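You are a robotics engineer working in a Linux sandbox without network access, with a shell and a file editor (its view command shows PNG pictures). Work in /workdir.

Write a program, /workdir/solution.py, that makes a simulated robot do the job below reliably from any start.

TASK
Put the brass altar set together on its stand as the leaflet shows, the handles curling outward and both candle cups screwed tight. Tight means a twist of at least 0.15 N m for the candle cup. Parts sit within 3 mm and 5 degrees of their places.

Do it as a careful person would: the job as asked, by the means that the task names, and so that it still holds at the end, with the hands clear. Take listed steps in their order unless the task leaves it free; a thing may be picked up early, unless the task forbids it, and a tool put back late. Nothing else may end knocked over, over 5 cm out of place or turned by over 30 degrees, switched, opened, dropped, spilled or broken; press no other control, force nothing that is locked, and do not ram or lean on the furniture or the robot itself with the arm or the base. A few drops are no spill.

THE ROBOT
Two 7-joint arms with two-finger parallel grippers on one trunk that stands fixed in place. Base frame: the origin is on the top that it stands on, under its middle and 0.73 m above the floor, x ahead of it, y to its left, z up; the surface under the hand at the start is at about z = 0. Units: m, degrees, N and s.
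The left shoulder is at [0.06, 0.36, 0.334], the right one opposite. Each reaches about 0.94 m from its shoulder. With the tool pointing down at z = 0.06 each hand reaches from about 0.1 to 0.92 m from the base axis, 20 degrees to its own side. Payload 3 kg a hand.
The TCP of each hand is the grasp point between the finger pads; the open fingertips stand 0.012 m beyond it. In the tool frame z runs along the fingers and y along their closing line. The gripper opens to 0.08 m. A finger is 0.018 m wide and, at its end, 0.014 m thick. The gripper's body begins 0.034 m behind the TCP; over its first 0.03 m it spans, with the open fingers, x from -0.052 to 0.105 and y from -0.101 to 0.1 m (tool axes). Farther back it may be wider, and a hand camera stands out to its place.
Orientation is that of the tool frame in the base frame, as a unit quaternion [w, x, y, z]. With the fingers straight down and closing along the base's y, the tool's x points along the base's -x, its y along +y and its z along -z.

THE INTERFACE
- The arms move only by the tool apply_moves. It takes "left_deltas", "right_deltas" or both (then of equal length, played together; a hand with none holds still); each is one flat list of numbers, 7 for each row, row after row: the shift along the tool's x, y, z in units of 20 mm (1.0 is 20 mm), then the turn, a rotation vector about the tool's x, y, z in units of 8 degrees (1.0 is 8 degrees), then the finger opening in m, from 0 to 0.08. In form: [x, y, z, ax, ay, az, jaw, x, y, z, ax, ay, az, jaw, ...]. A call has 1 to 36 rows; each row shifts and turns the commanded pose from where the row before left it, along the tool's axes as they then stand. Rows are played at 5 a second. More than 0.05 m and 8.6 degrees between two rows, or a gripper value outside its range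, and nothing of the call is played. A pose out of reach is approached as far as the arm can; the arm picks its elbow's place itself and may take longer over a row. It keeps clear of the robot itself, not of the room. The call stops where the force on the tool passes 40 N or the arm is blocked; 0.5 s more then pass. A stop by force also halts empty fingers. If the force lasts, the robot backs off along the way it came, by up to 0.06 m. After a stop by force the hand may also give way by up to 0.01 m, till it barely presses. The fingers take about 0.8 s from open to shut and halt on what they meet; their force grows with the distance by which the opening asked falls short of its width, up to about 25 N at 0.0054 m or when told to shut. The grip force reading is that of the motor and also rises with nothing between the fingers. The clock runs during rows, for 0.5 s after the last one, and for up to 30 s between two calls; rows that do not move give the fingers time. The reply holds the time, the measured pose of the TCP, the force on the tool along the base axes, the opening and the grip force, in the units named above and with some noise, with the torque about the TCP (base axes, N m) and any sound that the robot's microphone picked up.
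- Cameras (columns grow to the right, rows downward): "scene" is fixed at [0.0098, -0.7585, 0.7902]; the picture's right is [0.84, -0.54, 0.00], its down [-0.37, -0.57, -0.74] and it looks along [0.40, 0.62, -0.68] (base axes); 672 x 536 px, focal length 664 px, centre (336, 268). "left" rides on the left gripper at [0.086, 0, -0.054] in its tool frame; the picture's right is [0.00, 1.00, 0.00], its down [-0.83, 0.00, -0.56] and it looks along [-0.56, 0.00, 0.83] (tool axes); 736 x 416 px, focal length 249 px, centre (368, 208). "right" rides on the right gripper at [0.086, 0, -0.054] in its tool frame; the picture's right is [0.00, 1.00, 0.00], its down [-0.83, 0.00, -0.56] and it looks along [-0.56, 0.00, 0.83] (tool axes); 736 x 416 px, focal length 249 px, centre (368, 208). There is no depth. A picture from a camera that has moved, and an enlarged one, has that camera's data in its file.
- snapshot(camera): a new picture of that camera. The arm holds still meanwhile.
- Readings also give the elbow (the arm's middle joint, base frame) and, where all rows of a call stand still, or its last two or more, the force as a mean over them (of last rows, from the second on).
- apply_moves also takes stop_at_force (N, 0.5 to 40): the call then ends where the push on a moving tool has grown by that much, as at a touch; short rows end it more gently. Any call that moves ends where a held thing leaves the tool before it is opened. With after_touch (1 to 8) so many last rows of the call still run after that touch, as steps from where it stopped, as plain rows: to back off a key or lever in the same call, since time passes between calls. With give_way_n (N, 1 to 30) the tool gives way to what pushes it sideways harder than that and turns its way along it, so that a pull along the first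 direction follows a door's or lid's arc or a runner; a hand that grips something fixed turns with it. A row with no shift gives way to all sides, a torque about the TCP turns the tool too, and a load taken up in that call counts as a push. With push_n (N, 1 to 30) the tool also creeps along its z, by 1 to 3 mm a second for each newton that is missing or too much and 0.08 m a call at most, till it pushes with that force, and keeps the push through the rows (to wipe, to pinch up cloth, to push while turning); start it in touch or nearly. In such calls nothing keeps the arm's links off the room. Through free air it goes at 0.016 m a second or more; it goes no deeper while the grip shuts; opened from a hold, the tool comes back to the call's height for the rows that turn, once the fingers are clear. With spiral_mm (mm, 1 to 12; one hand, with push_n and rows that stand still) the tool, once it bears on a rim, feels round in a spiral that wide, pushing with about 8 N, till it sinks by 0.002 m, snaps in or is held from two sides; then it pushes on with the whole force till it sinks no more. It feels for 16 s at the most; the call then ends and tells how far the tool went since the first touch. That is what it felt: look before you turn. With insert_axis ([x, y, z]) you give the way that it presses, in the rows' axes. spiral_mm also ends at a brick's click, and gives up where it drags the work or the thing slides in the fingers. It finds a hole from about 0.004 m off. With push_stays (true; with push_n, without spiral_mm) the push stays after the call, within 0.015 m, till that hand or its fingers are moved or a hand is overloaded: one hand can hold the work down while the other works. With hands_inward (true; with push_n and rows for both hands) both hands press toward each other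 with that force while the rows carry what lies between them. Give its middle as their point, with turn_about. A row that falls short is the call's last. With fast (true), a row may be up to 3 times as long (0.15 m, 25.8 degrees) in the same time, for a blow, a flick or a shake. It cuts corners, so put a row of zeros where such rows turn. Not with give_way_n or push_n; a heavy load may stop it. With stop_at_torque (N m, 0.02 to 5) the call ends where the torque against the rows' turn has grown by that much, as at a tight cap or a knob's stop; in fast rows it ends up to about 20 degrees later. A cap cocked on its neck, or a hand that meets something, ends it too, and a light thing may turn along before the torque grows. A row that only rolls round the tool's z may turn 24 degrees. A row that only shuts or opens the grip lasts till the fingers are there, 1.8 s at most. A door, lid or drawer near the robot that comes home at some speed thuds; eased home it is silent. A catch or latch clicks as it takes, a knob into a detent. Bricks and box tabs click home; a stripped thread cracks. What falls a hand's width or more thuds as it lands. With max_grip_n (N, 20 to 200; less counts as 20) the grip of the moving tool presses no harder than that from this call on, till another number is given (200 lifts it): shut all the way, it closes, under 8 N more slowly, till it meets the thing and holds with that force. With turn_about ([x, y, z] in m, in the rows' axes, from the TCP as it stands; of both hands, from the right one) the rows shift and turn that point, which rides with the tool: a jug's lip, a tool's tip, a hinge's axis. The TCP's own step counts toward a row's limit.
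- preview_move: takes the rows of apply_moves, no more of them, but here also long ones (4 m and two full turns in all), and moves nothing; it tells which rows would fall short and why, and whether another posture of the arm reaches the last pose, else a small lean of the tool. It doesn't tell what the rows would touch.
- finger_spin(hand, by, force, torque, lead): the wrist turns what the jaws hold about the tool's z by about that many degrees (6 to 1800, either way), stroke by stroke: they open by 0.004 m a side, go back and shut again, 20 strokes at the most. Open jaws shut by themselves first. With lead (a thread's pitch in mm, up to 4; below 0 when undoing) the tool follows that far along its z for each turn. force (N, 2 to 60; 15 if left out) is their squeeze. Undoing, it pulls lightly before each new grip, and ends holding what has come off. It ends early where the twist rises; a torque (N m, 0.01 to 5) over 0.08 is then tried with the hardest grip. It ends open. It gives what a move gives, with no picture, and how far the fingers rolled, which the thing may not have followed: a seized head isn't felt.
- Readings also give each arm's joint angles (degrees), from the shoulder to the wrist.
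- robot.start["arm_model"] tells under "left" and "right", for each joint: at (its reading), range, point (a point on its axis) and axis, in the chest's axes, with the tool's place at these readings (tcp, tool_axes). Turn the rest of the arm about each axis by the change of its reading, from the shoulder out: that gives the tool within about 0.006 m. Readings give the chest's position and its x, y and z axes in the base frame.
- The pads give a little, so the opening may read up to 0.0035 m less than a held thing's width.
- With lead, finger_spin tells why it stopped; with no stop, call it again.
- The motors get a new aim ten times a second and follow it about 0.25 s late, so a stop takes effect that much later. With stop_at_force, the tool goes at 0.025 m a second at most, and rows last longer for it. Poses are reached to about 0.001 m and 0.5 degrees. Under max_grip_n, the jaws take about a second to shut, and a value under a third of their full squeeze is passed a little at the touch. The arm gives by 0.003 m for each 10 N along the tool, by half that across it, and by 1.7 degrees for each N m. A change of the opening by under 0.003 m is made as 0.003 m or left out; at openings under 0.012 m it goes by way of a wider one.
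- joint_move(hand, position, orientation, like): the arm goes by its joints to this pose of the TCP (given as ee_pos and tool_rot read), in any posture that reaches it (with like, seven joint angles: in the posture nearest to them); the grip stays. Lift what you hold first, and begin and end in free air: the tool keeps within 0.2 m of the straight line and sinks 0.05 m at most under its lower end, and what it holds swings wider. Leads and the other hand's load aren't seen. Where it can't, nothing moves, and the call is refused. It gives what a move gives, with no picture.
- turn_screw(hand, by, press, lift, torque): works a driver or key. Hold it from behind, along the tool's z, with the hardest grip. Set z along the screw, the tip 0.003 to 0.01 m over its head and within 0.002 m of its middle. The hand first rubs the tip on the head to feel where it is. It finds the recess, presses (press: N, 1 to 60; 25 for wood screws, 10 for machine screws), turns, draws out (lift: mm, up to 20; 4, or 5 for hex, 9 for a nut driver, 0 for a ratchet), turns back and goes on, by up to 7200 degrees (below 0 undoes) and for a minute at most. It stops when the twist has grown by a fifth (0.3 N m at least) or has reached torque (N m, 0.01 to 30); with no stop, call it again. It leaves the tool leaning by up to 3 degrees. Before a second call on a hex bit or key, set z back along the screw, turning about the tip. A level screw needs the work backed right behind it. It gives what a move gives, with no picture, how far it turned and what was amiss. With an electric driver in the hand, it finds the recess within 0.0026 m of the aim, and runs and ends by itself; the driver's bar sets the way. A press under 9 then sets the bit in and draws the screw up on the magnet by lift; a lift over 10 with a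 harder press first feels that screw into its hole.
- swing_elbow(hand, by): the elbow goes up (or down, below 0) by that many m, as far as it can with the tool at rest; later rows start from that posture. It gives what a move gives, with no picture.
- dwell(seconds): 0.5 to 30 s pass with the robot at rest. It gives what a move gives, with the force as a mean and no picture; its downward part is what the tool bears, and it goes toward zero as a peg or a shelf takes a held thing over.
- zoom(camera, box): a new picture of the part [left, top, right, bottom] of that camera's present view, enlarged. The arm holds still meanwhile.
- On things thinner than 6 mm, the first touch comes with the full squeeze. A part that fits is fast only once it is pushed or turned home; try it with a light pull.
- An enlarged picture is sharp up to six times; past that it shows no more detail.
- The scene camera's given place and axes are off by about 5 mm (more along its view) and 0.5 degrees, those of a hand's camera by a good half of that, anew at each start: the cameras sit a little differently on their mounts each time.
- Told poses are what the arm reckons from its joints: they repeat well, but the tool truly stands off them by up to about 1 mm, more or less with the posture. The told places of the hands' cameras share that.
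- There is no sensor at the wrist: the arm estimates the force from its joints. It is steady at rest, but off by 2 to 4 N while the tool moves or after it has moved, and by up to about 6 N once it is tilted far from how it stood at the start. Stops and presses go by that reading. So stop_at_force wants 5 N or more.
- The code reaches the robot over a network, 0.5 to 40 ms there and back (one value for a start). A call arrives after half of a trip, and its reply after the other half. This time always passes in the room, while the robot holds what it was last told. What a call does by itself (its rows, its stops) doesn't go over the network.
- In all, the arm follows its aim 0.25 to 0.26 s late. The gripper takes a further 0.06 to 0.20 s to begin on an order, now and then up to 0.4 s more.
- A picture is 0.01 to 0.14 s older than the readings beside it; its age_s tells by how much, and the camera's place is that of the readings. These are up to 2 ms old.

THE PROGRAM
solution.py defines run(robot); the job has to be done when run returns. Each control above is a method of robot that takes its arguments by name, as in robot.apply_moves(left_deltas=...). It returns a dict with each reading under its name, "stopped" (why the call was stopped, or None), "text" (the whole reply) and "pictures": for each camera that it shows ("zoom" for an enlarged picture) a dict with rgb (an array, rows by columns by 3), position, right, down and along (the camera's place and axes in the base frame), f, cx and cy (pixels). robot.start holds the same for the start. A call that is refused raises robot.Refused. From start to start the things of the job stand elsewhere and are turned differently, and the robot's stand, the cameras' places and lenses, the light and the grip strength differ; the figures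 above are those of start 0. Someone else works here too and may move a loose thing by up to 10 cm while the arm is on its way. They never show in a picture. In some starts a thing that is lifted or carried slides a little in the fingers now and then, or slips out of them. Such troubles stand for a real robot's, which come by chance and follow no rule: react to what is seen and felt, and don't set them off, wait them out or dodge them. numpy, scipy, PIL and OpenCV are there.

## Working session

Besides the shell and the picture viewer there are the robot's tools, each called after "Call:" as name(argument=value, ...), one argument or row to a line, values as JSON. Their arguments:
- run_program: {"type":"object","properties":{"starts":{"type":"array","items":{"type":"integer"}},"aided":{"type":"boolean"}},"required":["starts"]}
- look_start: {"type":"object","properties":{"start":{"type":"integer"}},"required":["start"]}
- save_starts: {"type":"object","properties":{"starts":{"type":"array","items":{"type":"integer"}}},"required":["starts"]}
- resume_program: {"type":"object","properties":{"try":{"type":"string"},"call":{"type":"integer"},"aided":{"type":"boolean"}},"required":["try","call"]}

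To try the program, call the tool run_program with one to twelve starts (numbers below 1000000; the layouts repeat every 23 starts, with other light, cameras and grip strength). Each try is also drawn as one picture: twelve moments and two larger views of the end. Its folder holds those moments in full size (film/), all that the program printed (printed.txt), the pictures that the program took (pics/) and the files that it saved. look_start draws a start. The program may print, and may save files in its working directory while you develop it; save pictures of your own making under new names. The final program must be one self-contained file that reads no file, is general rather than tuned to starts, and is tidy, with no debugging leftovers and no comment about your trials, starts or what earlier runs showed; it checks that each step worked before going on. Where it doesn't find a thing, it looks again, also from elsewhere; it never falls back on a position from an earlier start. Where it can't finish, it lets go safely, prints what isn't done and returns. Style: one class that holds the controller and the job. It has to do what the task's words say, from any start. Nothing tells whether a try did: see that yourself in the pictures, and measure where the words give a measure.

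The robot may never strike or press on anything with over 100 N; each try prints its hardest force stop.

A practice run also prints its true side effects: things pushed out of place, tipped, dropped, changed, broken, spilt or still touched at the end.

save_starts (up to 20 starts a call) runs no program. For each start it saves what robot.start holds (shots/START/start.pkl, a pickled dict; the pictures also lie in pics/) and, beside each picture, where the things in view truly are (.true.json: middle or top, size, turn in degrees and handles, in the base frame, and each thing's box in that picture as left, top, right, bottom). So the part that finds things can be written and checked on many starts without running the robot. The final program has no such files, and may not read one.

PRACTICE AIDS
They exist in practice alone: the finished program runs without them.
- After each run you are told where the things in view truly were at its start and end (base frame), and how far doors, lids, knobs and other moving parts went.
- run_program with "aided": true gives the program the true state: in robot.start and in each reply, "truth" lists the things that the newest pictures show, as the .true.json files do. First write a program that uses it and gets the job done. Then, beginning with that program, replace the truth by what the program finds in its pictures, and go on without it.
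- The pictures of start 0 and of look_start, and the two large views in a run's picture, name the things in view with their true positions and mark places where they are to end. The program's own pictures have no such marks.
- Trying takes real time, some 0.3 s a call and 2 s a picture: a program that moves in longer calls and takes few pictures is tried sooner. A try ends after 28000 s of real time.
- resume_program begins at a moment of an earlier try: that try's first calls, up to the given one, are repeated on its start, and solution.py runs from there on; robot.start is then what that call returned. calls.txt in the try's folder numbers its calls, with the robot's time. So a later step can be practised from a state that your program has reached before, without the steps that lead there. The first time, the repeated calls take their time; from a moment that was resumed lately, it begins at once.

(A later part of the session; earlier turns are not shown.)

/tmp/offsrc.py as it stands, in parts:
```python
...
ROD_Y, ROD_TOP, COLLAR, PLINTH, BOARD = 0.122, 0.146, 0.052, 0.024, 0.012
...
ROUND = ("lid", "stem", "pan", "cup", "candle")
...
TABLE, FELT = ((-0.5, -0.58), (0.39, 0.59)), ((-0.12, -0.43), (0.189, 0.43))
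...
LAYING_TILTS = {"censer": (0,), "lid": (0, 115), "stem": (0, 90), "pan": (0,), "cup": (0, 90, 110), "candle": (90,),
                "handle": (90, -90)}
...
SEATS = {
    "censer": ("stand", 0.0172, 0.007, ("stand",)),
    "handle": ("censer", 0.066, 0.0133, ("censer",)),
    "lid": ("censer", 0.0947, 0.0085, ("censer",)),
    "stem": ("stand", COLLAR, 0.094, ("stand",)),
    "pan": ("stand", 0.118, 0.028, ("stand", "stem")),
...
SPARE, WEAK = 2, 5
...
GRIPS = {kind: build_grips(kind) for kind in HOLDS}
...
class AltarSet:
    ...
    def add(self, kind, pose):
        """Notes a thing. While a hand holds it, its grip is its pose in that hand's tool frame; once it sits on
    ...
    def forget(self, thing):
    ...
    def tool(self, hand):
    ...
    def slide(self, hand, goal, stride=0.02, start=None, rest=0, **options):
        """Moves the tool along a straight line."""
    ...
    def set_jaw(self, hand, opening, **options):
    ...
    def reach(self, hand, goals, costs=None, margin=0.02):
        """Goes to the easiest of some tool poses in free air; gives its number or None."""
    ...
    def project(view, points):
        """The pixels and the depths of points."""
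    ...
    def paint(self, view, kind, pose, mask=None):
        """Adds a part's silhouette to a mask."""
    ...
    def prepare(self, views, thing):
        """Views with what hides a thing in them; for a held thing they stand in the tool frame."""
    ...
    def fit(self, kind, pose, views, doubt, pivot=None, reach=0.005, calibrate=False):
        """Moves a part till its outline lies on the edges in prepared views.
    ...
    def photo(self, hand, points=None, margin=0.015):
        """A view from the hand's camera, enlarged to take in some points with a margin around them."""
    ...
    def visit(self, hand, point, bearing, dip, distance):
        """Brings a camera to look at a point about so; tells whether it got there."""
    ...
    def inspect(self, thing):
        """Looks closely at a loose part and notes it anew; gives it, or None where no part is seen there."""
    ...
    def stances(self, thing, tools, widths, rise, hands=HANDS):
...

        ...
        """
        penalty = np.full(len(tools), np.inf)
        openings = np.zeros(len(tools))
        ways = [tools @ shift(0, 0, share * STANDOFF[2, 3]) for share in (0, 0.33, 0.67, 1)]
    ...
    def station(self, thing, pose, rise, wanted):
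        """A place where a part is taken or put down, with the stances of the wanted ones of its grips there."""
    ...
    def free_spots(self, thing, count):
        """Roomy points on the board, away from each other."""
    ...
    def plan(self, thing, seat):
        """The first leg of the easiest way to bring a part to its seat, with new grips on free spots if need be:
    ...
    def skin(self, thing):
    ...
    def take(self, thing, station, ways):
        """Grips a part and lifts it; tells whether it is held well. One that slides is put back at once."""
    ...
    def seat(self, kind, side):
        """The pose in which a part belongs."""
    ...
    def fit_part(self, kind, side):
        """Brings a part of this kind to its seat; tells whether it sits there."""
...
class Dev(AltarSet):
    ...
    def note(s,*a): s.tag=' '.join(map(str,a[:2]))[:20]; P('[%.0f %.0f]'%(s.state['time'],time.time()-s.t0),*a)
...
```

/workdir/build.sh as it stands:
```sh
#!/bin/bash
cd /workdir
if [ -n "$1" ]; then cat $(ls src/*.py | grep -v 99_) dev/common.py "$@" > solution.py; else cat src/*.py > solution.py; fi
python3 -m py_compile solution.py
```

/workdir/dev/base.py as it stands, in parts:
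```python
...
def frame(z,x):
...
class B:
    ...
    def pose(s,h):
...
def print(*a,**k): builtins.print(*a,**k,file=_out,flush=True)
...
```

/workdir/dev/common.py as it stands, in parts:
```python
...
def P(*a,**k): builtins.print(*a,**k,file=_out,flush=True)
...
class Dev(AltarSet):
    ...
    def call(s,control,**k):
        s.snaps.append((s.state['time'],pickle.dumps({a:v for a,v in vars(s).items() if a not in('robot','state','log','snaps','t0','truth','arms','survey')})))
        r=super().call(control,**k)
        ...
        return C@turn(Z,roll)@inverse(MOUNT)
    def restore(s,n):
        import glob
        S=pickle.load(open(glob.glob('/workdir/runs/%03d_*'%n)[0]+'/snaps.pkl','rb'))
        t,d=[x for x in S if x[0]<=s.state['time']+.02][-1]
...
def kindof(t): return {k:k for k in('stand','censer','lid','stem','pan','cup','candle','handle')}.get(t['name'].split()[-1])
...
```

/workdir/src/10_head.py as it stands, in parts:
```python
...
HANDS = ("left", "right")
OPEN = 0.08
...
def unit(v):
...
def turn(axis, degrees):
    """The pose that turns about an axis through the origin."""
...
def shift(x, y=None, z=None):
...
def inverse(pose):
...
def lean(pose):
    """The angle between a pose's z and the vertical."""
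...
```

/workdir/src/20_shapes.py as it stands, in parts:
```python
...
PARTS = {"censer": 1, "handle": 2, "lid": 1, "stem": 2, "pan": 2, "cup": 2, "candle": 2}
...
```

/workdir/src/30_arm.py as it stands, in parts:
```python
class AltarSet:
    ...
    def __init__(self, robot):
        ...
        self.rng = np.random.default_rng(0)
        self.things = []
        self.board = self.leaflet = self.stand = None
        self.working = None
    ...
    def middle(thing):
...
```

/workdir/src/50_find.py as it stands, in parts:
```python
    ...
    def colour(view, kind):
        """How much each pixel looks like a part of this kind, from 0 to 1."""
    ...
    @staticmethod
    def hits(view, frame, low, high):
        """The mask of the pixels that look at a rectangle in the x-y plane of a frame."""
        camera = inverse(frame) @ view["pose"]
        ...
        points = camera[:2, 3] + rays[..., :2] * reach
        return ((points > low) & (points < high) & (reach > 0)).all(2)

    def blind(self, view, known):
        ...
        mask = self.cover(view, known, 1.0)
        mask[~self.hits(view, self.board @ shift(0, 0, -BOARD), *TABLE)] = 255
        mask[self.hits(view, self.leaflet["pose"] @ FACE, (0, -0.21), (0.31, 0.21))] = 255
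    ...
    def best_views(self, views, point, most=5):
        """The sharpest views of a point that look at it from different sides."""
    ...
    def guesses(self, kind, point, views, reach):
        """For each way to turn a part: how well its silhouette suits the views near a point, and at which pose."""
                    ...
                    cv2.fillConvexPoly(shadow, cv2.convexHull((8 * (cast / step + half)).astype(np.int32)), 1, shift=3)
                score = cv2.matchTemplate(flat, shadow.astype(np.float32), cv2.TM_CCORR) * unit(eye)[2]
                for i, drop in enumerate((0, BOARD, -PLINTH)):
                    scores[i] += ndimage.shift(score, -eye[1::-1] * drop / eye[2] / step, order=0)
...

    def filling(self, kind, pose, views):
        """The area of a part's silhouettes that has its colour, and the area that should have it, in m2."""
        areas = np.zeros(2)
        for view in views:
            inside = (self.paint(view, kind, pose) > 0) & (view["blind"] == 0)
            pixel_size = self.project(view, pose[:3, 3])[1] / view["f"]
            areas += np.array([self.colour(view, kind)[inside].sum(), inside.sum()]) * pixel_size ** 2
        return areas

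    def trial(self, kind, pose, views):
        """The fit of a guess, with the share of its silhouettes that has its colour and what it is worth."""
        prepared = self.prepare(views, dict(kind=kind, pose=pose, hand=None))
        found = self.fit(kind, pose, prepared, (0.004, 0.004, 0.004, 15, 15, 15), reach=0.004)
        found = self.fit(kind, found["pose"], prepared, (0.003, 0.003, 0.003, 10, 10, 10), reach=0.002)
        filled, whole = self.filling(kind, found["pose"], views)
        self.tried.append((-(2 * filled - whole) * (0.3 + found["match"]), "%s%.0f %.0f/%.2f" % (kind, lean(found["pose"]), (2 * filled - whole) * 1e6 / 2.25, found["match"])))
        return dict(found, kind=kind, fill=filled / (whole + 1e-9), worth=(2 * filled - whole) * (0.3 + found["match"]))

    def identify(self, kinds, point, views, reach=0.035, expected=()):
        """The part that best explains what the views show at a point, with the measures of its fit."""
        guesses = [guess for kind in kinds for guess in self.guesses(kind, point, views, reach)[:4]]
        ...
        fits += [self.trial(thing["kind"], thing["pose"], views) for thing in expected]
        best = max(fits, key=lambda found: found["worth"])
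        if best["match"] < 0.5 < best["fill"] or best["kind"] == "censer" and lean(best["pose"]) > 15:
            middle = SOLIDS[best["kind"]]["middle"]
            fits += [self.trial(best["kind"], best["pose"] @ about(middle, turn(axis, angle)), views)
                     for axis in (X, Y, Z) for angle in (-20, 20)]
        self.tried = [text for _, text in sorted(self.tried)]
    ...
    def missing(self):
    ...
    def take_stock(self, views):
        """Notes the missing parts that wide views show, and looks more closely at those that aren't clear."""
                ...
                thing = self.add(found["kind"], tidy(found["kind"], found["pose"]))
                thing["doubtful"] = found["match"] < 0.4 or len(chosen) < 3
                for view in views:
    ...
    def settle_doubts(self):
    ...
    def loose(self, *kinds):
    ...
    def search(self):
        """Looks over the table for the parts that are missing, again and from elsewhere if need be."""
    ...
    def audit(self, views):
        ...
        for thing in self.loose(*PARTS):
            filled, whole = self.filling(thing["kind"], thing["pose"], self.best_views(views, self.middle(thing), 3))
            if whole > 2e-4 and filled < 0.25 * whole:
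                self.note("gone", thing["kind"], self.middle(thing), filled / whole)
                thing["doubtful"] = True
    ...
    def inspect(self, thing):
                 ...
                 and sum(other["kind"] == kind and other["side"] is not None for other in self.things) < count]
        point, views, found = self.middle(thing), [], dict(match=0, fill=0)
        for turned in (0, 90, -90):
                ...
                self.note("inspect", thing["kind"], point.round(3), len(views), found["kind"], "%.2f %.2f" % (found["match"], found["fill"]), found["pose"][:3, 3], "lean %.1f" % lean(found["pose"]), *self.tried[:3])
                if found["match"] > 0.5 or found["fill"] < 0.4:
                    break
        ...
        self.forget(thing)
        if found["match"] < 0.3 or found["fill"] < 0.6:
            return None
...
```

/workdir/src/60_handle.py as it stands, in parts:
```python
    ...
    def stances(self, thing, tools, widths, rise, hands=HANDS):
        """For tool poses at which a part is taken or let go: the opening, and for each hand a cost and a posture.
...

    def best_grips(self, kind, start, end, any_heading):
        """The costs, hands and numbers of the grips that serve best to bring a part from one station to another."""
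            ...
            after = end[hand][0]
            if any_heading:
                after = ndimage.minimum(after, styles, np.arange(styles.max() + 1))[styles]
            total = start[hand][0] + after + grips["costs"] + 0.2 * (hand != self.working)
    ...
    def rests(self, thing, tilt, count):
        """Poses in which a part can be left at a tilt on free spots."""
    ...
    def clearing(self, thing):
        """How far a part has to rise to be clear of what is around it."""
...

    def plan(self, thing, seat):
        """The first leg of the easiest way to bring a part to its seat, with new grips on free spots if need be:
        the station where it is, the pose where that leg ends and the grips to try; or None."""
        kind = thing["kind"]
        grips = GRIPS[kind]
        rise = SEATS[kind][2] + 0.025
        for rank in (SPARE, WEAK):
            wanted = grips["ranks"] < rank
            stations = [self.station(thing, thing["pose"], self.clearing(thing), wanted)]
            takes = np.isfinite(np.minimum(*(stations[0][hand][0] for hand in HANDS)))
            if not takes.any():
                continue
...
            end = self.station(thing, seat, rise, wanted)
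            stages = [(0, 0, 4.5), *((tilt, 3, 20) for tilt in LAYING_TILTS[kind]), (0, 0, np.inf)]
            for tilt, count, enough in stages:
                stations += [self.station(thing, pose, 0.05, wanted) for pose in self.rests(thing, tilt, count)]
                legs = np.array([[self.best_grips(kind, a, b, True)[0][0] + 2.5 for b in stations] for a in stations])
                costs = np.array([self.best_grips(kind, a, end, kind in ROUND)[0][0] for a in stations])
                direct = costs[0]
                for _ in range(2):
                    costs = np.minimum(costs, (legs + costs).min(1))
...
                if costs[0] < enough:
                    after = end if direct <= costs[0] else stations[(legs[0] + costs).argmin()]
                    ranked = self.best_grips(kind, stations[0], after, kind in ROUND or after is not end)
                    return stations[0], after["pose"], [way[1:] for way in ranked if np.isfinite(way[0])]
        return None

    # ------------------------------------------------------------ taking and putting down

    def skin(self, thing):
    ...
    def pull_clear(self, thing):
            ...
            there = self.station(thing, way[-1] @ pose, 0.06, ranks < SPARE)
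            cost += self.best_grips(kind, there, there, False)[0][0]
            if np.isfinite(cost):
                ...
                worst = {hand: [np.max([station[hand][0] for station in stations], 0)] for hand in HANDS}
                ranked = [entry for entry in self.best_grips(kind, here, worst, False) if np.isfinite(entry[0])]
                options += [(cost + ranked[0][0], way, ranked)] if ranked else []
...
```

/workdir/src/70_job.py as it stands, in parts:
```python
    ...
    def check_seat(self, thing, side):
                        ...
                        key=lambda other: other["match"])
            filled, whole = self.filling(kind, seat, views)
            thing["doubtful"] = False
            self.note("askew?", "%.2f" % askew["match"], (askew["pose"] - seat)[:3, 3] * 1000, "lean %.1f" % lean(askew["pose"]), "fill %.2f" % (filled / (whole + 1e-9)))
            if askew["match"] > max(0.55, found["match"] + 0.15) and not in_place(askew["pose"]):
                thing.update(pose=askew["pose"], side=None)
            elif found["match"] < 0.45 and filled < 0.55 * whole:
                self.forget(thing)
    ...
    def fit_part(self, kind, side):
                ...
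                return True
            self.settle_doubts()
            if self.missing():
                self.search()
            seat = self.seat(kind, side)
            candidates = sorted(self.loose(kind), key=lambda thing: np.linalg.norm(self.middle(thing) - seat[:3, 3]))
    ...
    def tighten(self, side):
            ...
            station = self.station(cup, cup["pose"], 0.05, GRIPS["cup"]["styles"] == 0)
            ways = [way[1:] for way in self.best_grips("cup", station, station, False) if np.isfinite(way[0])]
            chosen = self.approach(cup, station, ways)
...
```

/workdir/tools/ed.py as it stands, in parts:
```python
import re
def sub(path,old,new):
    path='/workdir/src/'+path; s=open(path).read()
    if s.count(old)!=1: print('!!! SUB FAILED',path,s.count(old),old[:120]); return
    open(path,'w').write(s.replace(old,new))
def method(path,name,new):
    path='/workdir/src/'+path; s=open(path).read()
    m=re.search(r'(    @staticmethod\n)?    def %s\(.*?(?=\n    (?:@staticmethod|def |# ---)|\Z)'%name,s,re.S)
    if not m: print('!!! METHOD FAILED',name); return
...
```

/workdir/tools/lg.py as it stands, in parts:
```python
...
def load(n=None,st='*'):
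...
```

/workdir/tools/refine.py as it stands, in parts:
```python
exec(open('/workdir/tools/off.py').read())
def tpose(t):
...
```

View /workdir/pics/m1.png

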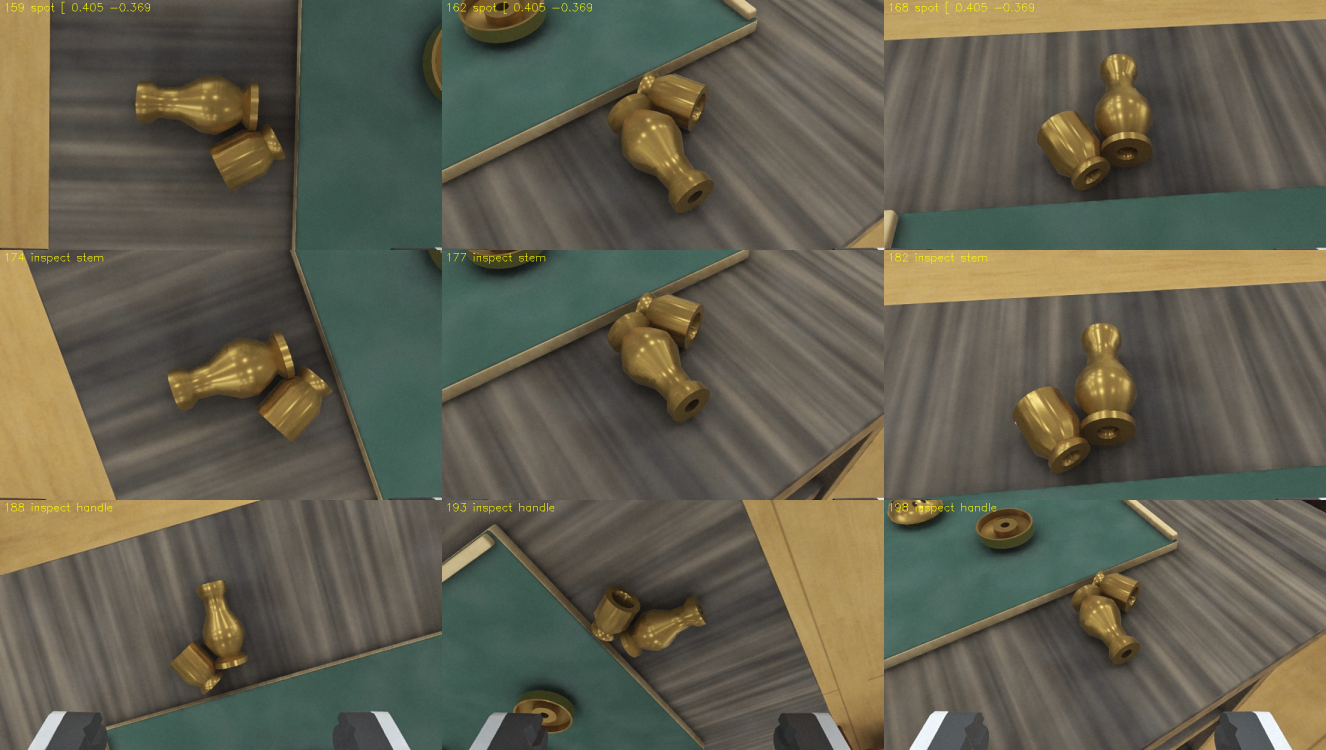

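```bash
cd /workdir && cat > /tmp/e1.py <<'E'
exec(open('tools/ed.py').read())
sub('50_find.py','''                score = cv2.matchTemplate(flat, shadow.astype(np.float32), cv2.TM_CCORR) * unit(eye)[2]
''','''                fringe = cv2.dilate(shadow, np.ones((5, 5), np.uint8)) - shadow
                score = cv2.matchTemplate(flat, np.float32(shadow - 0.7 * fringe), cv2.TM_CCORR) * unit(eye)[2]
''')
method('50_find.py','filling','''
    def filling(self, kind, pose, views):
        """The areas (m2) of a part's silhouettes: what has its colour, what is in sight, and all of them."""
        areas = np.full(3, 1e-9)
        for view in views:
            inside = self.paint(view, kind, pose) > 0
            seen = inside & (view["blind"] == 0)
            pixel_size = self.project(view, pose[:3, 3])[1] / view["f"]
            areas += np.array([self.colour(view, kind)[seen].sum(), seen.sum(), inside.sum()]) * pixel_size ** 2
        return areas
''')
method('50_find.py','trial','''
    def trial(self, kind, pose, views):
        """The fit of a guess, with the share of it that is in sight, how much of that has its colour, and its worth."""
        prepared = self.prepare(views, dict(kind=kind, pose=pose, hand=None))
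        found = self.fit(kind, pose, prepared, (0.004, 0.004, 0.004, 15, 15, 15), reach=0.004)
        found = self.fit(kind, found["pose"], prepared, (0.003, 0.003, 0.003, 10, 10, 10), reach=0.002)
        filled, seen, whole = self.filling(kind, found["pose"], views)
        worth = (2 * filled - seen) * (0.3 + found["match"])
        self.tried.append((-worth, "%s%.0f %.0f/%.2f/%.2f" % (kind, lean(found["pose"]), (2 * filled - seen) * 1e6 / 2.25, found["match"], seen / whole)))
        return dict(found, kind=kind, sight=seen / whole, fill=filled / seen, worth=worth)
''')
sub('50_find.py','''        best = max(fits, key=lambda found: found["worth"])
        if best["match"] < 0.5''','''        best = max(fits, key=lambda found: found["worth"])
        if best["match"] < 0.45 < min(best["fill"], best["sight"]):
            fits += [self.trial(kind, pose, views) for score, kind, pose in guesses[7:] if score > 0.6 * guesses[0][0]]
            best = max(fits, key=lambda found: found["worth"])
        if best["match"] < 0.5''')
sub('50_find.py','''thing["doubtful"] = found["match"] < 0.4 or len(chosen) < 3''','''thing["doubtful"] = found["match"] < 0.45 or found["sight"] < 0.55 or len(chosen) < 3''')
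sub('50_find.py','''            filled, whole = self.filling(thing["kind"], thing["pose"], self.best_views(views, self.middle(thing), 3))
            if whole > 2e-4 and filled < 0.25 * whole:
                self.note("gone", thing["kind"], self.middle(thing), filled / whole)''','''            filled, seen, _ = self.filling(thing["kind"], thing["pose"], self.best_views(views, self.middle(thing), 3))
            if seen > 2e-4 and filled < 0.25 * seen:
                self.note("gone", thing["kind"], self.middle(thing), filled / seen)''')
sub('50_find.py','''dict(match=0, fill=0)''','''dict(match=0, fill=0, sight=0)''')
sub('50_find.py','''                if found["match"] > 0.5 or found["fill"] < 0.4:''','''                if found["match"] > 0.5 and found["sight"] > 0.4 or found["fill"] < 0.4 or found["sight"] < 0.15:''')
sub('50_find.py','''        if found["match"] < 0.3 or found["fill"] < 0.6:''','''        if found["match"] < 0.3 or found["fill"] < 0.6 or found["sight"] < 0.3:''')
sub('70_job.py','''            filled, whole = self.filling(kind, seat, views)''','''            filled, seen, _ = self.filling(kind, seat, views)''')
sub('70_job.py','''(filled / (whole + 1e-9)))''','''(filled / seen))''')
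sub('70_job.py','''filled < 0.55 * whole:''','''filled < 0.55 * seen - 1e-6:''')
sub('70_job.py','''            if self.missing():
                self.search()''','''            if self.missing() != self.lost or not self.loose(kind):
                self.search()''')
sub('50_find.py','''                    self.settle_doubts()
                    self.take_stock(views)
''','''                    self.settle_doubts()
                    self.take_stock(views)
        self.lost = self.missing()
''')
sub('20_shapes.py','''self.things = []''','''self.things = []''') if 0 else None
sub('30_arm.py','''        self.things = []
''','''        self.things, self.lost = [], []
''')
E
python3 /tmp/e1.py; grep -n "self.things = \[\]\|self.lost" src/*.py | head; cat > /tmp/a.py <<'E'
exec(open('/workdir/tools/off.py').read())
Dev.settle_doubts=lambda s:None
Dev.inspect=lambda s,t:None
import sys
for s in map(int,sys.argv[1:]):
    t=float([l for l in open(f'/workdir/runs/024_start{s}/out.txt') if 'spot' in l][0].split()[0][1:])
    b,L=replay(24,s,t-1); print('start',s,t)
    b.things=[th for th in b.things if th['kind'] not in PARTS and th['kind'] not in('unknown','block','ring')]
    V=between(b,[e for e in L if e['pic']['f']<270],0,t+1); print(len(V))
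    b.take_stock(V)
E
python3 /tmp/a.py 1 | cut -c1-170
```

```text
src/30_arm.py:14:        self.things, self.lost = [], []
src/50_find.py:333:        self.lost = self.missing()
src/70_job.py:126:            if self.missing() != self.lost or not self.loose(kind):
start 1 119.0
24
[113 4] spot [0.451 0.254 0.045] candle 0.75 0.64 5 candle0 780/0.75/1.00
[113 4] spot [ 0.45  -0.066  0.044] candle 0.75 0.69 5 candle0 1171/0.75/0.98
[113 9] spot [0.637 0.353 0.027] censer 0.69 0.90 3 censer110 6446/0.69/0.78 censer110 6455/0.67/0.78 censer110 6452/0.67/0.78
[113 15] spot [ 0.419 -0.381  0.019] stem 0.41 0.81 5 stem89 2728/0.41/1.00 stem88 2649/0.41/1.00 stem89 2700/0.38/1.00
[113 20] spot [ 0.383 -0.242  0.022] pan 0.66 0.90 5 pan3 5309/0.66/1.00 lid2 4632/0.53/1.00 pan177 4550/0.51/1.00
[113 25] spot [0.291 0.387 0.021] pan 0.64 0.92 5 pan3 5752/0.64/1.00 pan177 4928/0.65/1.00 lid3 5182/0.54/1.00
[113 30] spot [ 0.31  -0.149  0.022] lid 0.53 0.86 5 lid2 4908/0.53/1.00 pan9 4119/0.43/1.00 pan29 3725/0.37/1.00
[113 35] spot [0.343 0.299 0.032] stem 0.76 0.85 5 stem1 3331/0.76/0.97 cup5 2542/0.43/1.00 cup179 1995/0.49/1.00
[113 40] spot [ 0.439 -0.366  0.017] cup 0.52 0.83 5 cup90 1534/0.52/0.83 cup84 1558/0.45/0.81 cup95 1553/0.39/0.75
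[113 45] spot [0.418 0.401 0.023] cup 0.61 0.83 5 cup91 1929/0.61/1.00 cup91 1922/0.60/1.00 cup96 1789/0.47/1.00
[113 50] spot [0.45  0.02  0.041] handle 0.69 0.74 5 handle0 1042/0.69/0.99 handle1 1042/0.68/0.99 handle0 1035/0.68/0.99
[113 54] spot [0.451 0.169 0.043] handle 0.70 0.69 5 handle0 703/0.70/0.99 handle0 703/0.69/0.99 handle0 684/0.71/0.99
```

```bash
cd /workdir && python3 - <<'E'
s=open('dev/common.py').read()
s=s.replace("def restore(s,n):","def restore(s,n,start=None):").replace("glob.glob('/workdir/runs/%03d_*'%n)[0]","glob.glob('/workdir/runs/%03d_'%n+('*' if start is None else 'start%d'%start))[0]")
open('dev/common.py','w').write(s)
E
cat > tools/callno.sh <<'E'
#!/bin/bash
# RUN START TIME
awk -v t=$3 '$2>=t-3 && $2<=t+1.5' /workdir/runs/$(printf %03d $1)_start$2/calls.txt
E
chmod +x tools/callno.sh; tools/callno.sh 24 11 278
cat > dev/e40.py <<'E'
def drop(b,kind,side,tilt,head,height=0.02,spot=0):
    th=b.inspect(sorted(b.loose(kind),key=lambda t:-side*t['pose'][1,3])[0])
    st,pose,grips=b.plan(th,b.seat(kind,side))
    b.take(th,st,grips); h=th['hand']
    sp=b.free_spots(th,4)[spot]
    goals=[shift(sp+(0,0,.15))@turn(Z,head+a)@turn(Y,tilt)@inverse(th['grip']) for a in (0,20,-20,180)]
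    b.reach(h,goals,(0,1,1,3))
    b.slide(h,shift(0,0,BOARD+height-b.skin(th)[:,2].min())@b.tool(h),stride=.01,stop_at_force=8)
    b.set_jaw(h,OPEN); b.forget(th); b.load[h]=None
    b.slide(h,shift(0,0,.1)@b.tool(h))
def job(b):
    b.restore(24,11)
    for side,tilt,head in ((1,25,30),(-1,-25,100)):
        drop(b,'handle',side,tilt,head)
        b.search()
        far=[t for t in b.loose('handle') if lean(t['pose'])<20]
        keep=b.loose
        b.loose=lambda *k:[t for t in keep(*k) if not(k==('handle',) and any(t is f for f in far))]
        b.note('RESULT',b.fit_part('handle',side))
        del b.loose
    b.visit('left',b.stand['pose'][:3,3]+.1*Z,0,50,.35); b.photo('left')
    P('TRUTH',[(t['name'].split()[-1],t['centre'],t['tilt']) for t in b.truth if kindof(t)=='handle'])
E
sed -i "s/if a not in('robot','state','log','snaps','t0','truth','arms','survey')/if a not in('robot','state','log','snaps','t0','truth','arms','survey','loose')/" dev/common.py; ./build.sh dev/e40.py
```

```text
163 275.1 s apply_moves
164 276.2 s apply_moves
165 278.1 s apply_moves
166 278.1 s zoom
167 279.3 s joint_move
```

Call:
resume_program(
  try="024_start11",
  call=166,
  aided=true,
)

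```text
start 11: the program ran to its end; ended at 506 s after 159 calls; force stops 0; side effects: none; picture: runs/025_start11/film.png
truly, at the start (base frame, m): brass censer middle [0.393, 0.342, 0.064], turned -153.0 degrees; censer handle middle [0.45, 0.176, 0.049], turned 90.0 degrees; censer handle middle [0.45, 0.013, 0.049], turned -90.0 degrees; censer lid middle [0.295, -0.125, 0.04], turned 65.0 degrees; candlestick stem middle [0.248, 0.279, 0.045], turned 154.0 degrees; drip pan middle [0.314, 0.535, 0.017], turned 51.0 degrees; red candle middle [0.45, 0.255, 0.05], turned -90.0 degrees; candlestick stem middle [0.397, -0.156, 0.045], turned 30.0 degrees; drip pan middle [0.467, -0.228, 0.021], turned 180.0 degrees; red candle middle [0.45, -0.065, 0.05], turned -90.0 degrees; candle cup middle [0.477, 0.47, 0.026], turned 63.0 degrees; candle cup middle [0.462, -0.132, 0.026], turned -142.0 degrees; altar set leaflet middle [0.64, 0.095, 0.133], turned -90.0 degrees; rosewood stand middle [0.335, 0.095, 0.085], turned -90.0 degrees; felt board middle [0.375, 0.095, 0.014], turned -90.0 degrees
truly, at the end (base frame, m): brass censer middle [0.335, 0.095, 0.081], turned -90.0 degrees; censer handle middle [0.45, 0.176, 0.049], turned 90.0 degrees; censer handle middle [0.491, 0.313, 0.015], turned -171.0 degrees; censer lid middle [0.295, -0.125, 0.04], turned 65.0 degrees; candlestick stem middle [0.248, 0.279, 0.045], turned 154.0 degrees; drip pan middle [0.314, 0.535, 0.017], turned 51.0 degrees; red candle middle [0.45, 0.255, 0.05], turned -90.0 degrees; candlestick stem middle [0.397, -0.156, 0.045], turned 30.0 degrees; drip pan middle [0.467, -0.228, 0.021], turned 180.0 degrees; red candle middle [0.45, -0.065, 0.05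], turned -90.0 degrees; candle cup middle [0.474, 0.472, 0.026], turned 147.0 degrees; candle cup middle [0.46, -0.129, 0.026], turned 132.0 degrees; rosewood stand middle [0.335, 0.095, 0.085], turned -90.0 degrees; felt board middle [0.375, 0.095, 0.014], turned -90.0 degrees
truly, parts that move: herb spinner crank turns from 0 (shut) to 360 (open) degrees: -0 at the start, -0 to -0 on the way, -0 at the end
```

```bash
cd /workdir && cut -c1-230 runs/025_start11/out.txt
```

```text
[278 1] restored 278.1
[290 11] inspect handle [0.451 0.178 0.049] 3 handle 0.90 0.78 [0.447 0.17  0.015] lean 3.2 handle3 442/0.90/0.95 handle3 442/0.90/0.95 handle3 442/0.90/0.95
[290 11] plan handle 2 1 0.0 0.0
[297 15] approach handle right 0 open 0.024 cost 0.0
[298 16] measure handle 1.00 102 [ 0.076  0.052 -0.043] 0.1
[304 19] at grip None [-0.283 -0.185 -0.585]
[306 25] lifted right [0.451 0.169 0.123] F [0.5, -1.4, -1.1] w 0.006 q [ 50  35   4 100   0  47 -41] 
[306 26] in hand handle 0.84 245 foot [ 0.942 -2.701  0.777] [ 0.706  1.015 -0.056] w 0.006
[338 56] spot [0.448 0.173 0.053] handle 0.69 0.76 3 handle2 371/0.69/0.55 handle1 367/0.63/0.54 handle1 293/0.59/0.53
[338 56] RESULT False
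[354 69] inspect handle [0.45  0.013 0.05 ] 3 handle 0.86 0.82 [0.449 0.02  0.014] lean 1.1 handle1 495/0.86/1.00 handle1 495/0.86/1.00 handle1 494/0.86/1.00
[354 69] plan handle 2 1 0.4 0.4
[361 72] approach handle right 0 open 0.024 cost 0.4
[361 73] measure handle 1.00 84 [ 0.579 -0.846 -0.179] 0.2
[367 77] at grip None [ 0.274  0.064 -0.244]
[370 82] lifted right [0.45  0.02  0.123] F [-0.9, -1.2, -0.7] w 0.006 q [ 41  18   3 129  -2  33 -44] 
[370 82] in hand handle 0.87 147 foot [-2.285 -0.523 -0.231] [ 0.034 -2.406 -0.094] w 0.006
[412 121] spot [0.496 0.327 0.016] handle 0.74 0.79 3 handle90 651/0.74/0.71 handle90 593/0.69/0.74 handle89 390/0.66/0.67
[412 122] spot [ 0.695 -0.471  0.01 ] handle 0.44 0.64 1 handle75 15/0.44/0.09 handle91 10/0.36/0.12 handle89 6/0.47/0.13
[431 136] inspect handle [ 0.676 -0.495  0.013] 3 handle 0.11 0.86 [ 0.733 -0.465  0.   ] lean 88.9 handle89 397/0.11/0.42 handle75 405/0.09/0.44 handle89 381/0.08/0.44
[448 153] inspect handle [ 0.707 -0.489  0.001] 6 handle 0.20 0.89 [ 0.706 -0.489 -0.001] lean 89.4 handle89 732/0.20/0.36 handle85 725/0.20/0.38 handle90 733/0.19/0.37
[464 167] inspect handle [ 0.721 -0.457  0.001] 6 handle 0.22 0.87 [ 0.705 -0.49  -0.006] lean 86.9 handle87 633/0.22/0.37 handle91 632/0.19/0.36 handle88 627/0.19/0.37
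[488 183] inspect handle [0.489 0.312 0.016] 3 handle 0.92 0.96 [0.493 0.349 0.015] lean 89.8 handle90 1223/0.92/1.00 handle90 1223/0.92/1.00 handle90 1223/0.92/1.00
[488 184] plan handle 5 1 inf inf
[488 186] plan handle 5 25 inf inf
[488 187] plan handle 5 49 inf inf
[488 187] plan handle 5 49 inf inf
[488 188] RESULT False
TRUTH [('handle', [0.45, 0.176, 0.049], 0), ('handle', [0.491, 0.313, 0.015], 90)]
```

```bash
cd /workdir && python3 tools/lg.py 25 11 420 490 4 0.5; cat > /tmp/a.py <<'E'
exec(open('/workdir/tools/off.py').read())
b,L=replay(25,11,489); th=[t for t in b.loose('handle') if lean(t['pose'])>45][0]
g=GRIPS['handle']; w=g['ranks']<WEAK
print(th['pose'])
for name,pose,rise in (('here',th['pose'],.06),('seat+',b.seat('handle',1),.038),('seat-',b.seat('handle',-1),.038)):
    st=b.station(th,pose,rise,w)
    print(name,[(int(g['styles'][i]),round(st['openings'][i]*1000),round(float(st['left'][0][i]),1),round(float(st['right'][0][i]),1)) for i in range(len(w)) if st['openings'][i]>0 and g['ranks'][i]>0])
E
python3 /tmp/a.py
```

```text
[[ 0.015 -0.988  0.152  0.493]
 [ 0.006 -0.152 -0.988  0.349]
 [ 1.     0.016  0.004  0.015]
 [ 0.     0.     0.     1.   ]]
here [(7910, 20, 3.2, inf), (8090, 20, 3.2, inf)]
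seat+ [(955, 24, inf, inf), (970, 24, 1.4, 0.3), (970, 24, inf, 0.7), (1030, 24, 0.0, 0.3), (1045, 24, 0.2, 0.9), (1910, 29, inf, inf), (2090, 29, inf, inf), (2925, 29, inf, inf), (2940, 29, inf, inf), (2940, 29, 0.2, 0.2), (3060, 29, 0.2, 0.2), (3060, 29, inf, inf), (3075, 29, inf, inf), (3940, 29, inf, inf), (3940, 29, 0.6, 0.7), (4060, 29, 0.6, 0.7), (4060, 29, inf, inf), (4955, 29, inf, inf), (4955, 29, 0.2, 0.2), (5045, 29, 0.2, 0.2), (5045, 29, inf, inf), (5940, 29, inf, inf), (5940, 29, 1.2, inf), (6060, 29, 0.3, inf), (6060, 29, inf, inf), (6955, 29, inf, inf), (6955, 29, 1.0, inf), (7045, 29, 0.1, inf), (7045, 29, inf, inf)]
seat- [(955, 24, 0.7, 0.8), (970, 24, 1.1, 0.7), (970, 24, 1.0, 0.4), (1030, 24, 1.1, 0.0), (1045, 24, 1.7, 0.3), (2940, 29, 0.2, 0.2), (3060, 29, 0.2, 0.2), (3940, 29, 0.6, 0.6), (4060, 29, 0.6, 0.6), (4955, 29, 0.2, 0.2), (4955, 29, inf, 2.2), (5045, 29, 0.9, 0.9), (5045, 29, 0.2, 0.2), (5940, 29, 0.4, 0.8), (6060, 29, 0.4, 0.6), (6955, 29, 0.0, 0.7), (6955, 29, inf, 1.5), (7045, 29, inf, 1.5), (7045, 29, 0.0, 0.2)]
```

View /workdir/pics/m1.png

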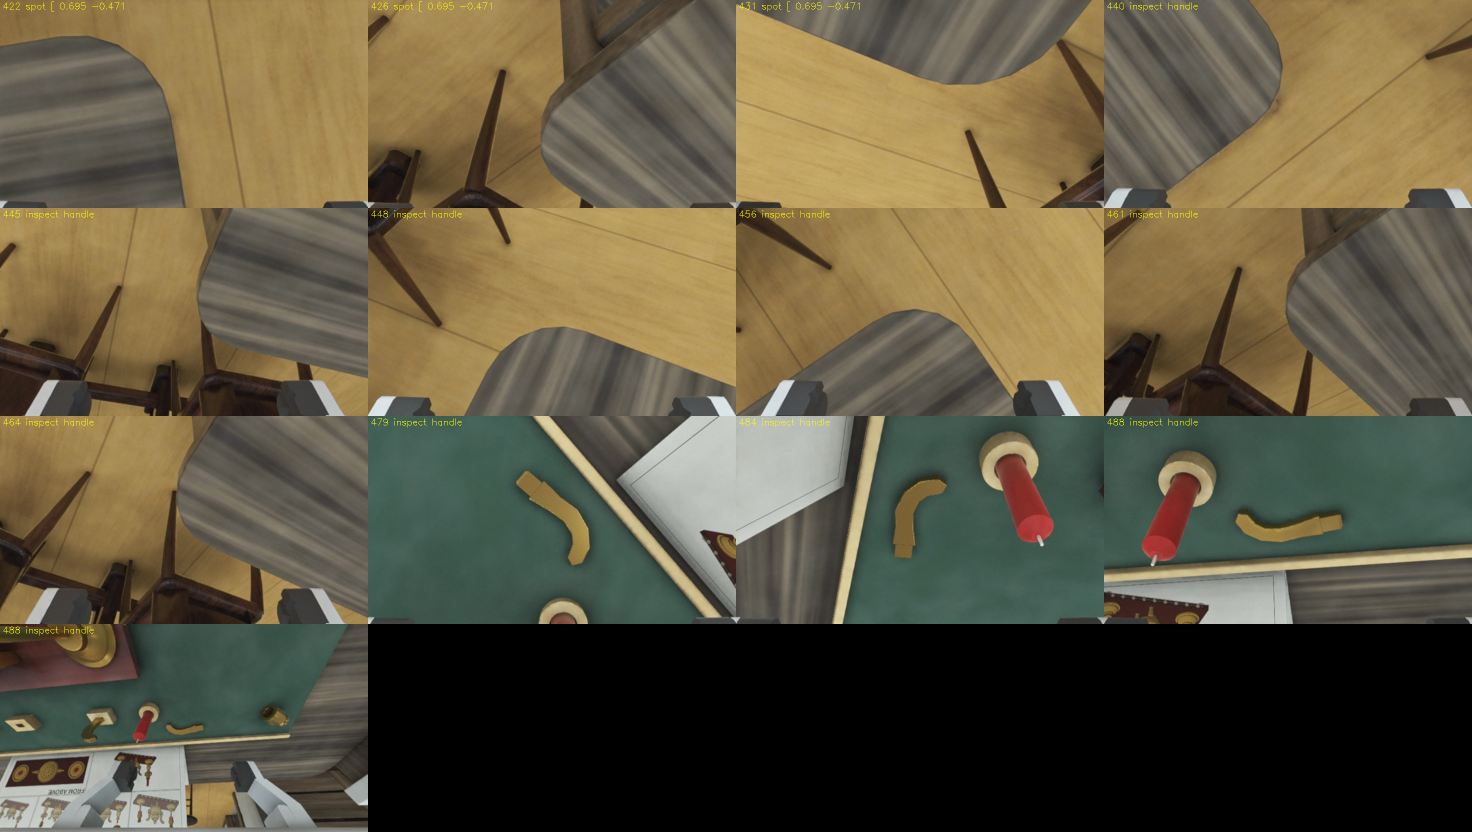

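```bash
cd /workdir && cat > /tmp/e1.py <<'E'
exec(open('tools/ed.py').read())
sub('50_find.py','''    def hits(view, frame, low, high):
        """The mask of the pixels that look at a rectangle in the x-y plane of a frame."""''','''    def hits(view, frame, low, high, rounding=0.001):
        """The mask of the pixels that look at a rectangle with rounded corners in the x-y plane of a frame."""''')
sub('50_find.py','''        return ((points > low) & (points < high) & (reach > 0)).all(2)
''','''        beyond = points - np.clip(points, np.add(low, rounding), np.subtract(high, rounding))
        return (np.linalg.norm(beyond, axis=2) < rounding) & (reach[..., 0] > 0)
''')
sub('50_find.py','''-BOARD), *TABLE)] = 255''','''-BOARD), *TABLE, 0.1)] = 255''')
method('60_handle.py','station','''
    def station(self, thing, pose, rise, wanted, any_heading=False):
        """A place where a part is taken or put down, with the stances of the wanted ones of its grips there."""
        grips = GRIPS[thing["kind"]]
        tools = pose @ grips["tools"]
        tools[~wanted, :3, :3] = np.eye(3)
        return dict(self.stances(thing, tools, grips["widths"], rise), pose=pose, any_heading=any_heading)
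''')
sub('60_handle.py','''def best_grips(self, kind, start, end, any_heading):''','''def best_grips(self, kind, start, end):''')
sub('60_handle.py','''            if any_heading:
                after''','''            if end["any_heading"]:
                after''')
method('60_handle.py','plan','''
    def plan(self, thing, seat):
        """The first leg of the easiest way to bring a part to its seat, with new grips on free spots if need be:
        the station where it is, the pose where that leg ends and the grips to try; or None."""
        kind = thing["kind"]
        grips = GRIPS[kind]
        for rank in (SPARE, WEAK):
            wanted = grips["ranks"] < rank
            stations = [self.station(thing, thing["pose"], self.clearing(thing), wanted)]
            takes = np.isfinite(np.minimum(*(stations[0][hand][0] for hand in HANDS)))
            if not takes.any():
                continue
            if kind in ROUND:
                wanted = (grips["ranks"] < SPARE) | np.isin(grips["styles"], grips["styles"][takes])
            end = self.station(thing, seat, SEATS[kind][2] + 0.025, wanted, kind in ROUND)
            stages = [(0, 0, 4.5), *((tilt, 3, 20) for tilt in LAYING_TILTS[kind]), (0, 0, np.inf)]
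            for tilt, count, enough in stages:
                stations += [self.station(thing, pose, 0.05, wanted, kind in ROUND or not tilt)
                             for pose in self.rests(thing, tilt, count)]
                legs = np.array([[self.best_grips(kind, a, b)[0][0] + 2.5 for b in stations] for a in stations])
                costs = np.array([self.best_grips(kind, a, end)[0][0] for a in stations])
                direct = costs[0]
                for _ in range(2):
                    costs = np.minimum(costs, (legs + costs).min(1))
                self.note("plan", kind, rank, len(stations), "%.1f %.1f" % (direct, costs[0]))
                if costs[0] < enough:
                    after = end if direct <= costs[0] else stations[(legs[0] + costs).argmin()]
                    ranked = self.best_grips(kind, stations[0], after)
                    return stations[0], after["pose"], [way[1:] for way in ranked if np.isfinite(way[0])]
        return None
''')
sub('60_handle.py','self.best_grips(kind, there, there, False)','self.best_grips(kind, there, there)')
sub('60_handle.py','''                ranked = [entry for entry in self.best_grips(kind, here, worst, False) if np.isfinite(entry[0])]''','''                ranked = [entry for entry in self.best_grips(kind, here, {**there, **worst}) if np.isfinite(entry[0])]''')
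sub('70_job.py','station, station, False)','station, station)')
E
python3 /tmp/e1.py; cat >> /tmp/a.py <<'E'
w=b.plan(th,b.seat('handle',-1)); print(w[1],[(h,g['styles'][n]) for h,n in w[2]])
E
python3 /tmp/a.py | tail -7; tools/callno.sh 25 11 488
cat > dev/e41.py <<'E'
def drop(b,kind,side,tilt,head,height=0.02,spot=0):
    th=b.inspect(sorted(b.loose(kind),key=lambda t:-side*t['pose'][1,3])[0])
    st,pose,grips=b.plan(th,b.seat(kind,side))
    b.take(th,st,grips); h=th['hand']
    goals=[shift(sp+(0,0,.15))@turn(Z,head+a)@turn(Y,tilt)@inverse(th['grip']) for sp in b.free_spots(th,6)[spot:] for a in (0,40,-40,180)]
    b.note('reach',b.reach(h,goals,np.arange(len(goals))*.3))
    b.slide(h,shift(0,0,BOARD+height-b.skin(th)[:,2].min())@b.tool(h),stride=.01,stop_at_force=8)
    b.set_jaw(h,OPEN); b.forget(th); b.load[h]=None
    b.slide(h,shift(0,0,.1)@b.tool(h))
def report(b,*kinds):
    b.visit('left',b.stand['pose'][:3,3]+.1*Z,0,50,.35); b.photo('left')
    P('TRUTH',[(t['name'].split()[-1],t['centre'],t['tilt']) for t in b.truth if kindof(t) in kinds])
E
cat > dev/e42.py <<'E'
def job(b):
    b.restore(25,11)
    far=[t for t in b.loose('handle') if lean(t['pose'])<20]
    keep=b.loose
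    b.loose=lambda *k:[t for t in keep(*k) if not(k==('handle',) and any(t is f for f in far))]
    b.note('RESULT',b.fit_part('handle',-1))
    del b.loose
    drop(b,'handle',1,-25,100,spot=2)
    b.note('RESULT',b.fit_part('handle',1))
    report(b,'handle')
E
./build.sh dev/e41.py dev/e42.py
```

```text
[488 1] plan handle 5 1 inf inf
[488 4] plan handle 5 25 inf inf
[488 7] plan handle 5 49 inf 18.0
[[-0.    -0.707  0.707  0.314]
 [ 0.    -0.707 -0.707 -0.255]
 [ 1.     0.     0.     0.015]
 [ 0.     0.     0.     1.   ]] [('left', np.int64(7910)), ('left', np.int64(8090))]
313 486.1 s joint_move
314 488.2 s joint_move
315 488.2 s zoom
316 489.3 s snapshot
```

Call:
resume_program(
  try="025_start11",
  call=316,
  aided=true,
)

```text
start 11: the program ran to its end; ended at 846 s after 241 calls; force stops 0; side effects: none; picture: runs/026_start11/film.png
truly, at the start (base frame, m): brass censer middle [0.393, 0.342, 0.064], turned -153.0 degrees; censer handle middle [0.45, 0.176, 0.049], turned 90.0 degrees; censer handle middle [0.45, 0.013, 0.049], turned -90.0 degrees; censer lid middle [0.295, -0.125, 0.04], turned 65.0 degrees; candlestick stem middle [0.248, 0.279, 0.045], turned 154.0 degrees; drip pan middle [0.314, 0.535, 0.017], turned 51.0 degrees; red candle middle [0.45, 0.255, 0.05], turned -90.0 degrees; candlestick stem middle [0.397, -0.156, 0.045], turned 30.0 degrees; drip pan middle [0.467, -0.228, 0.021], turned 180.0 degrees; red candle middle [0.45, -0.065, 0.05], turned -90.0 degrees; candle cup middle [0.477, 0.47, 0.026], turned 63.0 degrees; candle cup middle [0.462, -0.132, 0.026], turned -142.0 degrees; altar set leaflet middle [0.64, 0.095, 0.133], turned -90.0 degrees; rosewood stand middle [0.335, 0.095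, 0.085], turned -90.0 degrees; felt board middle [0.375, 0.095, 0.014], turned -90.0 degrees
truly, at the end (base frame, m): brass censer middle [0.335, 0.095, 0.081], turned -90.0 degrees; censer handle middle [0.493, 0.054, 0.015], turned -171.0 degrees; censer handle middle [0.335, 0.043, 0.13], turned -89.0 degrees; censer lid middle [0.295, -0.125, 0.04], turned 65.0 degrees; candlestick stem middle [0.248, 0.279, 0.045], turned 154.0 degrees; drip pan middle [0.314, 0.535, 0.017], turned 51.0 degrees; red candle middle [0.45, 0.255, 0.05], turned -90.0 degrees; candlestick stem middle [0.397, -0.156, 0.045], turned 30.0 degrees; drip pan middle [0.467, -0.228, 0.021], turned 180.0 degrees; red candle middle [0.45, -0.065, 0.05], turned -90.0 degrees; candle cup middle [0.474, 0.472, 0.026], turned 147.0 degrees; candle cup middle [0.46, -0.129, 0.026], turned 132.0 degrees; rosewood stand middle [0.335, 0.095, 0.085], turned -90.0 degrees; felt board middle [0.375, 0.095, 0.014], turned -90.0 degrees
truly, parts that move: herb spinner crank turns from 0 (shut) to 360 (open) degrees: -0 at the start, -0 to -0 on the way, -0 at the end
```

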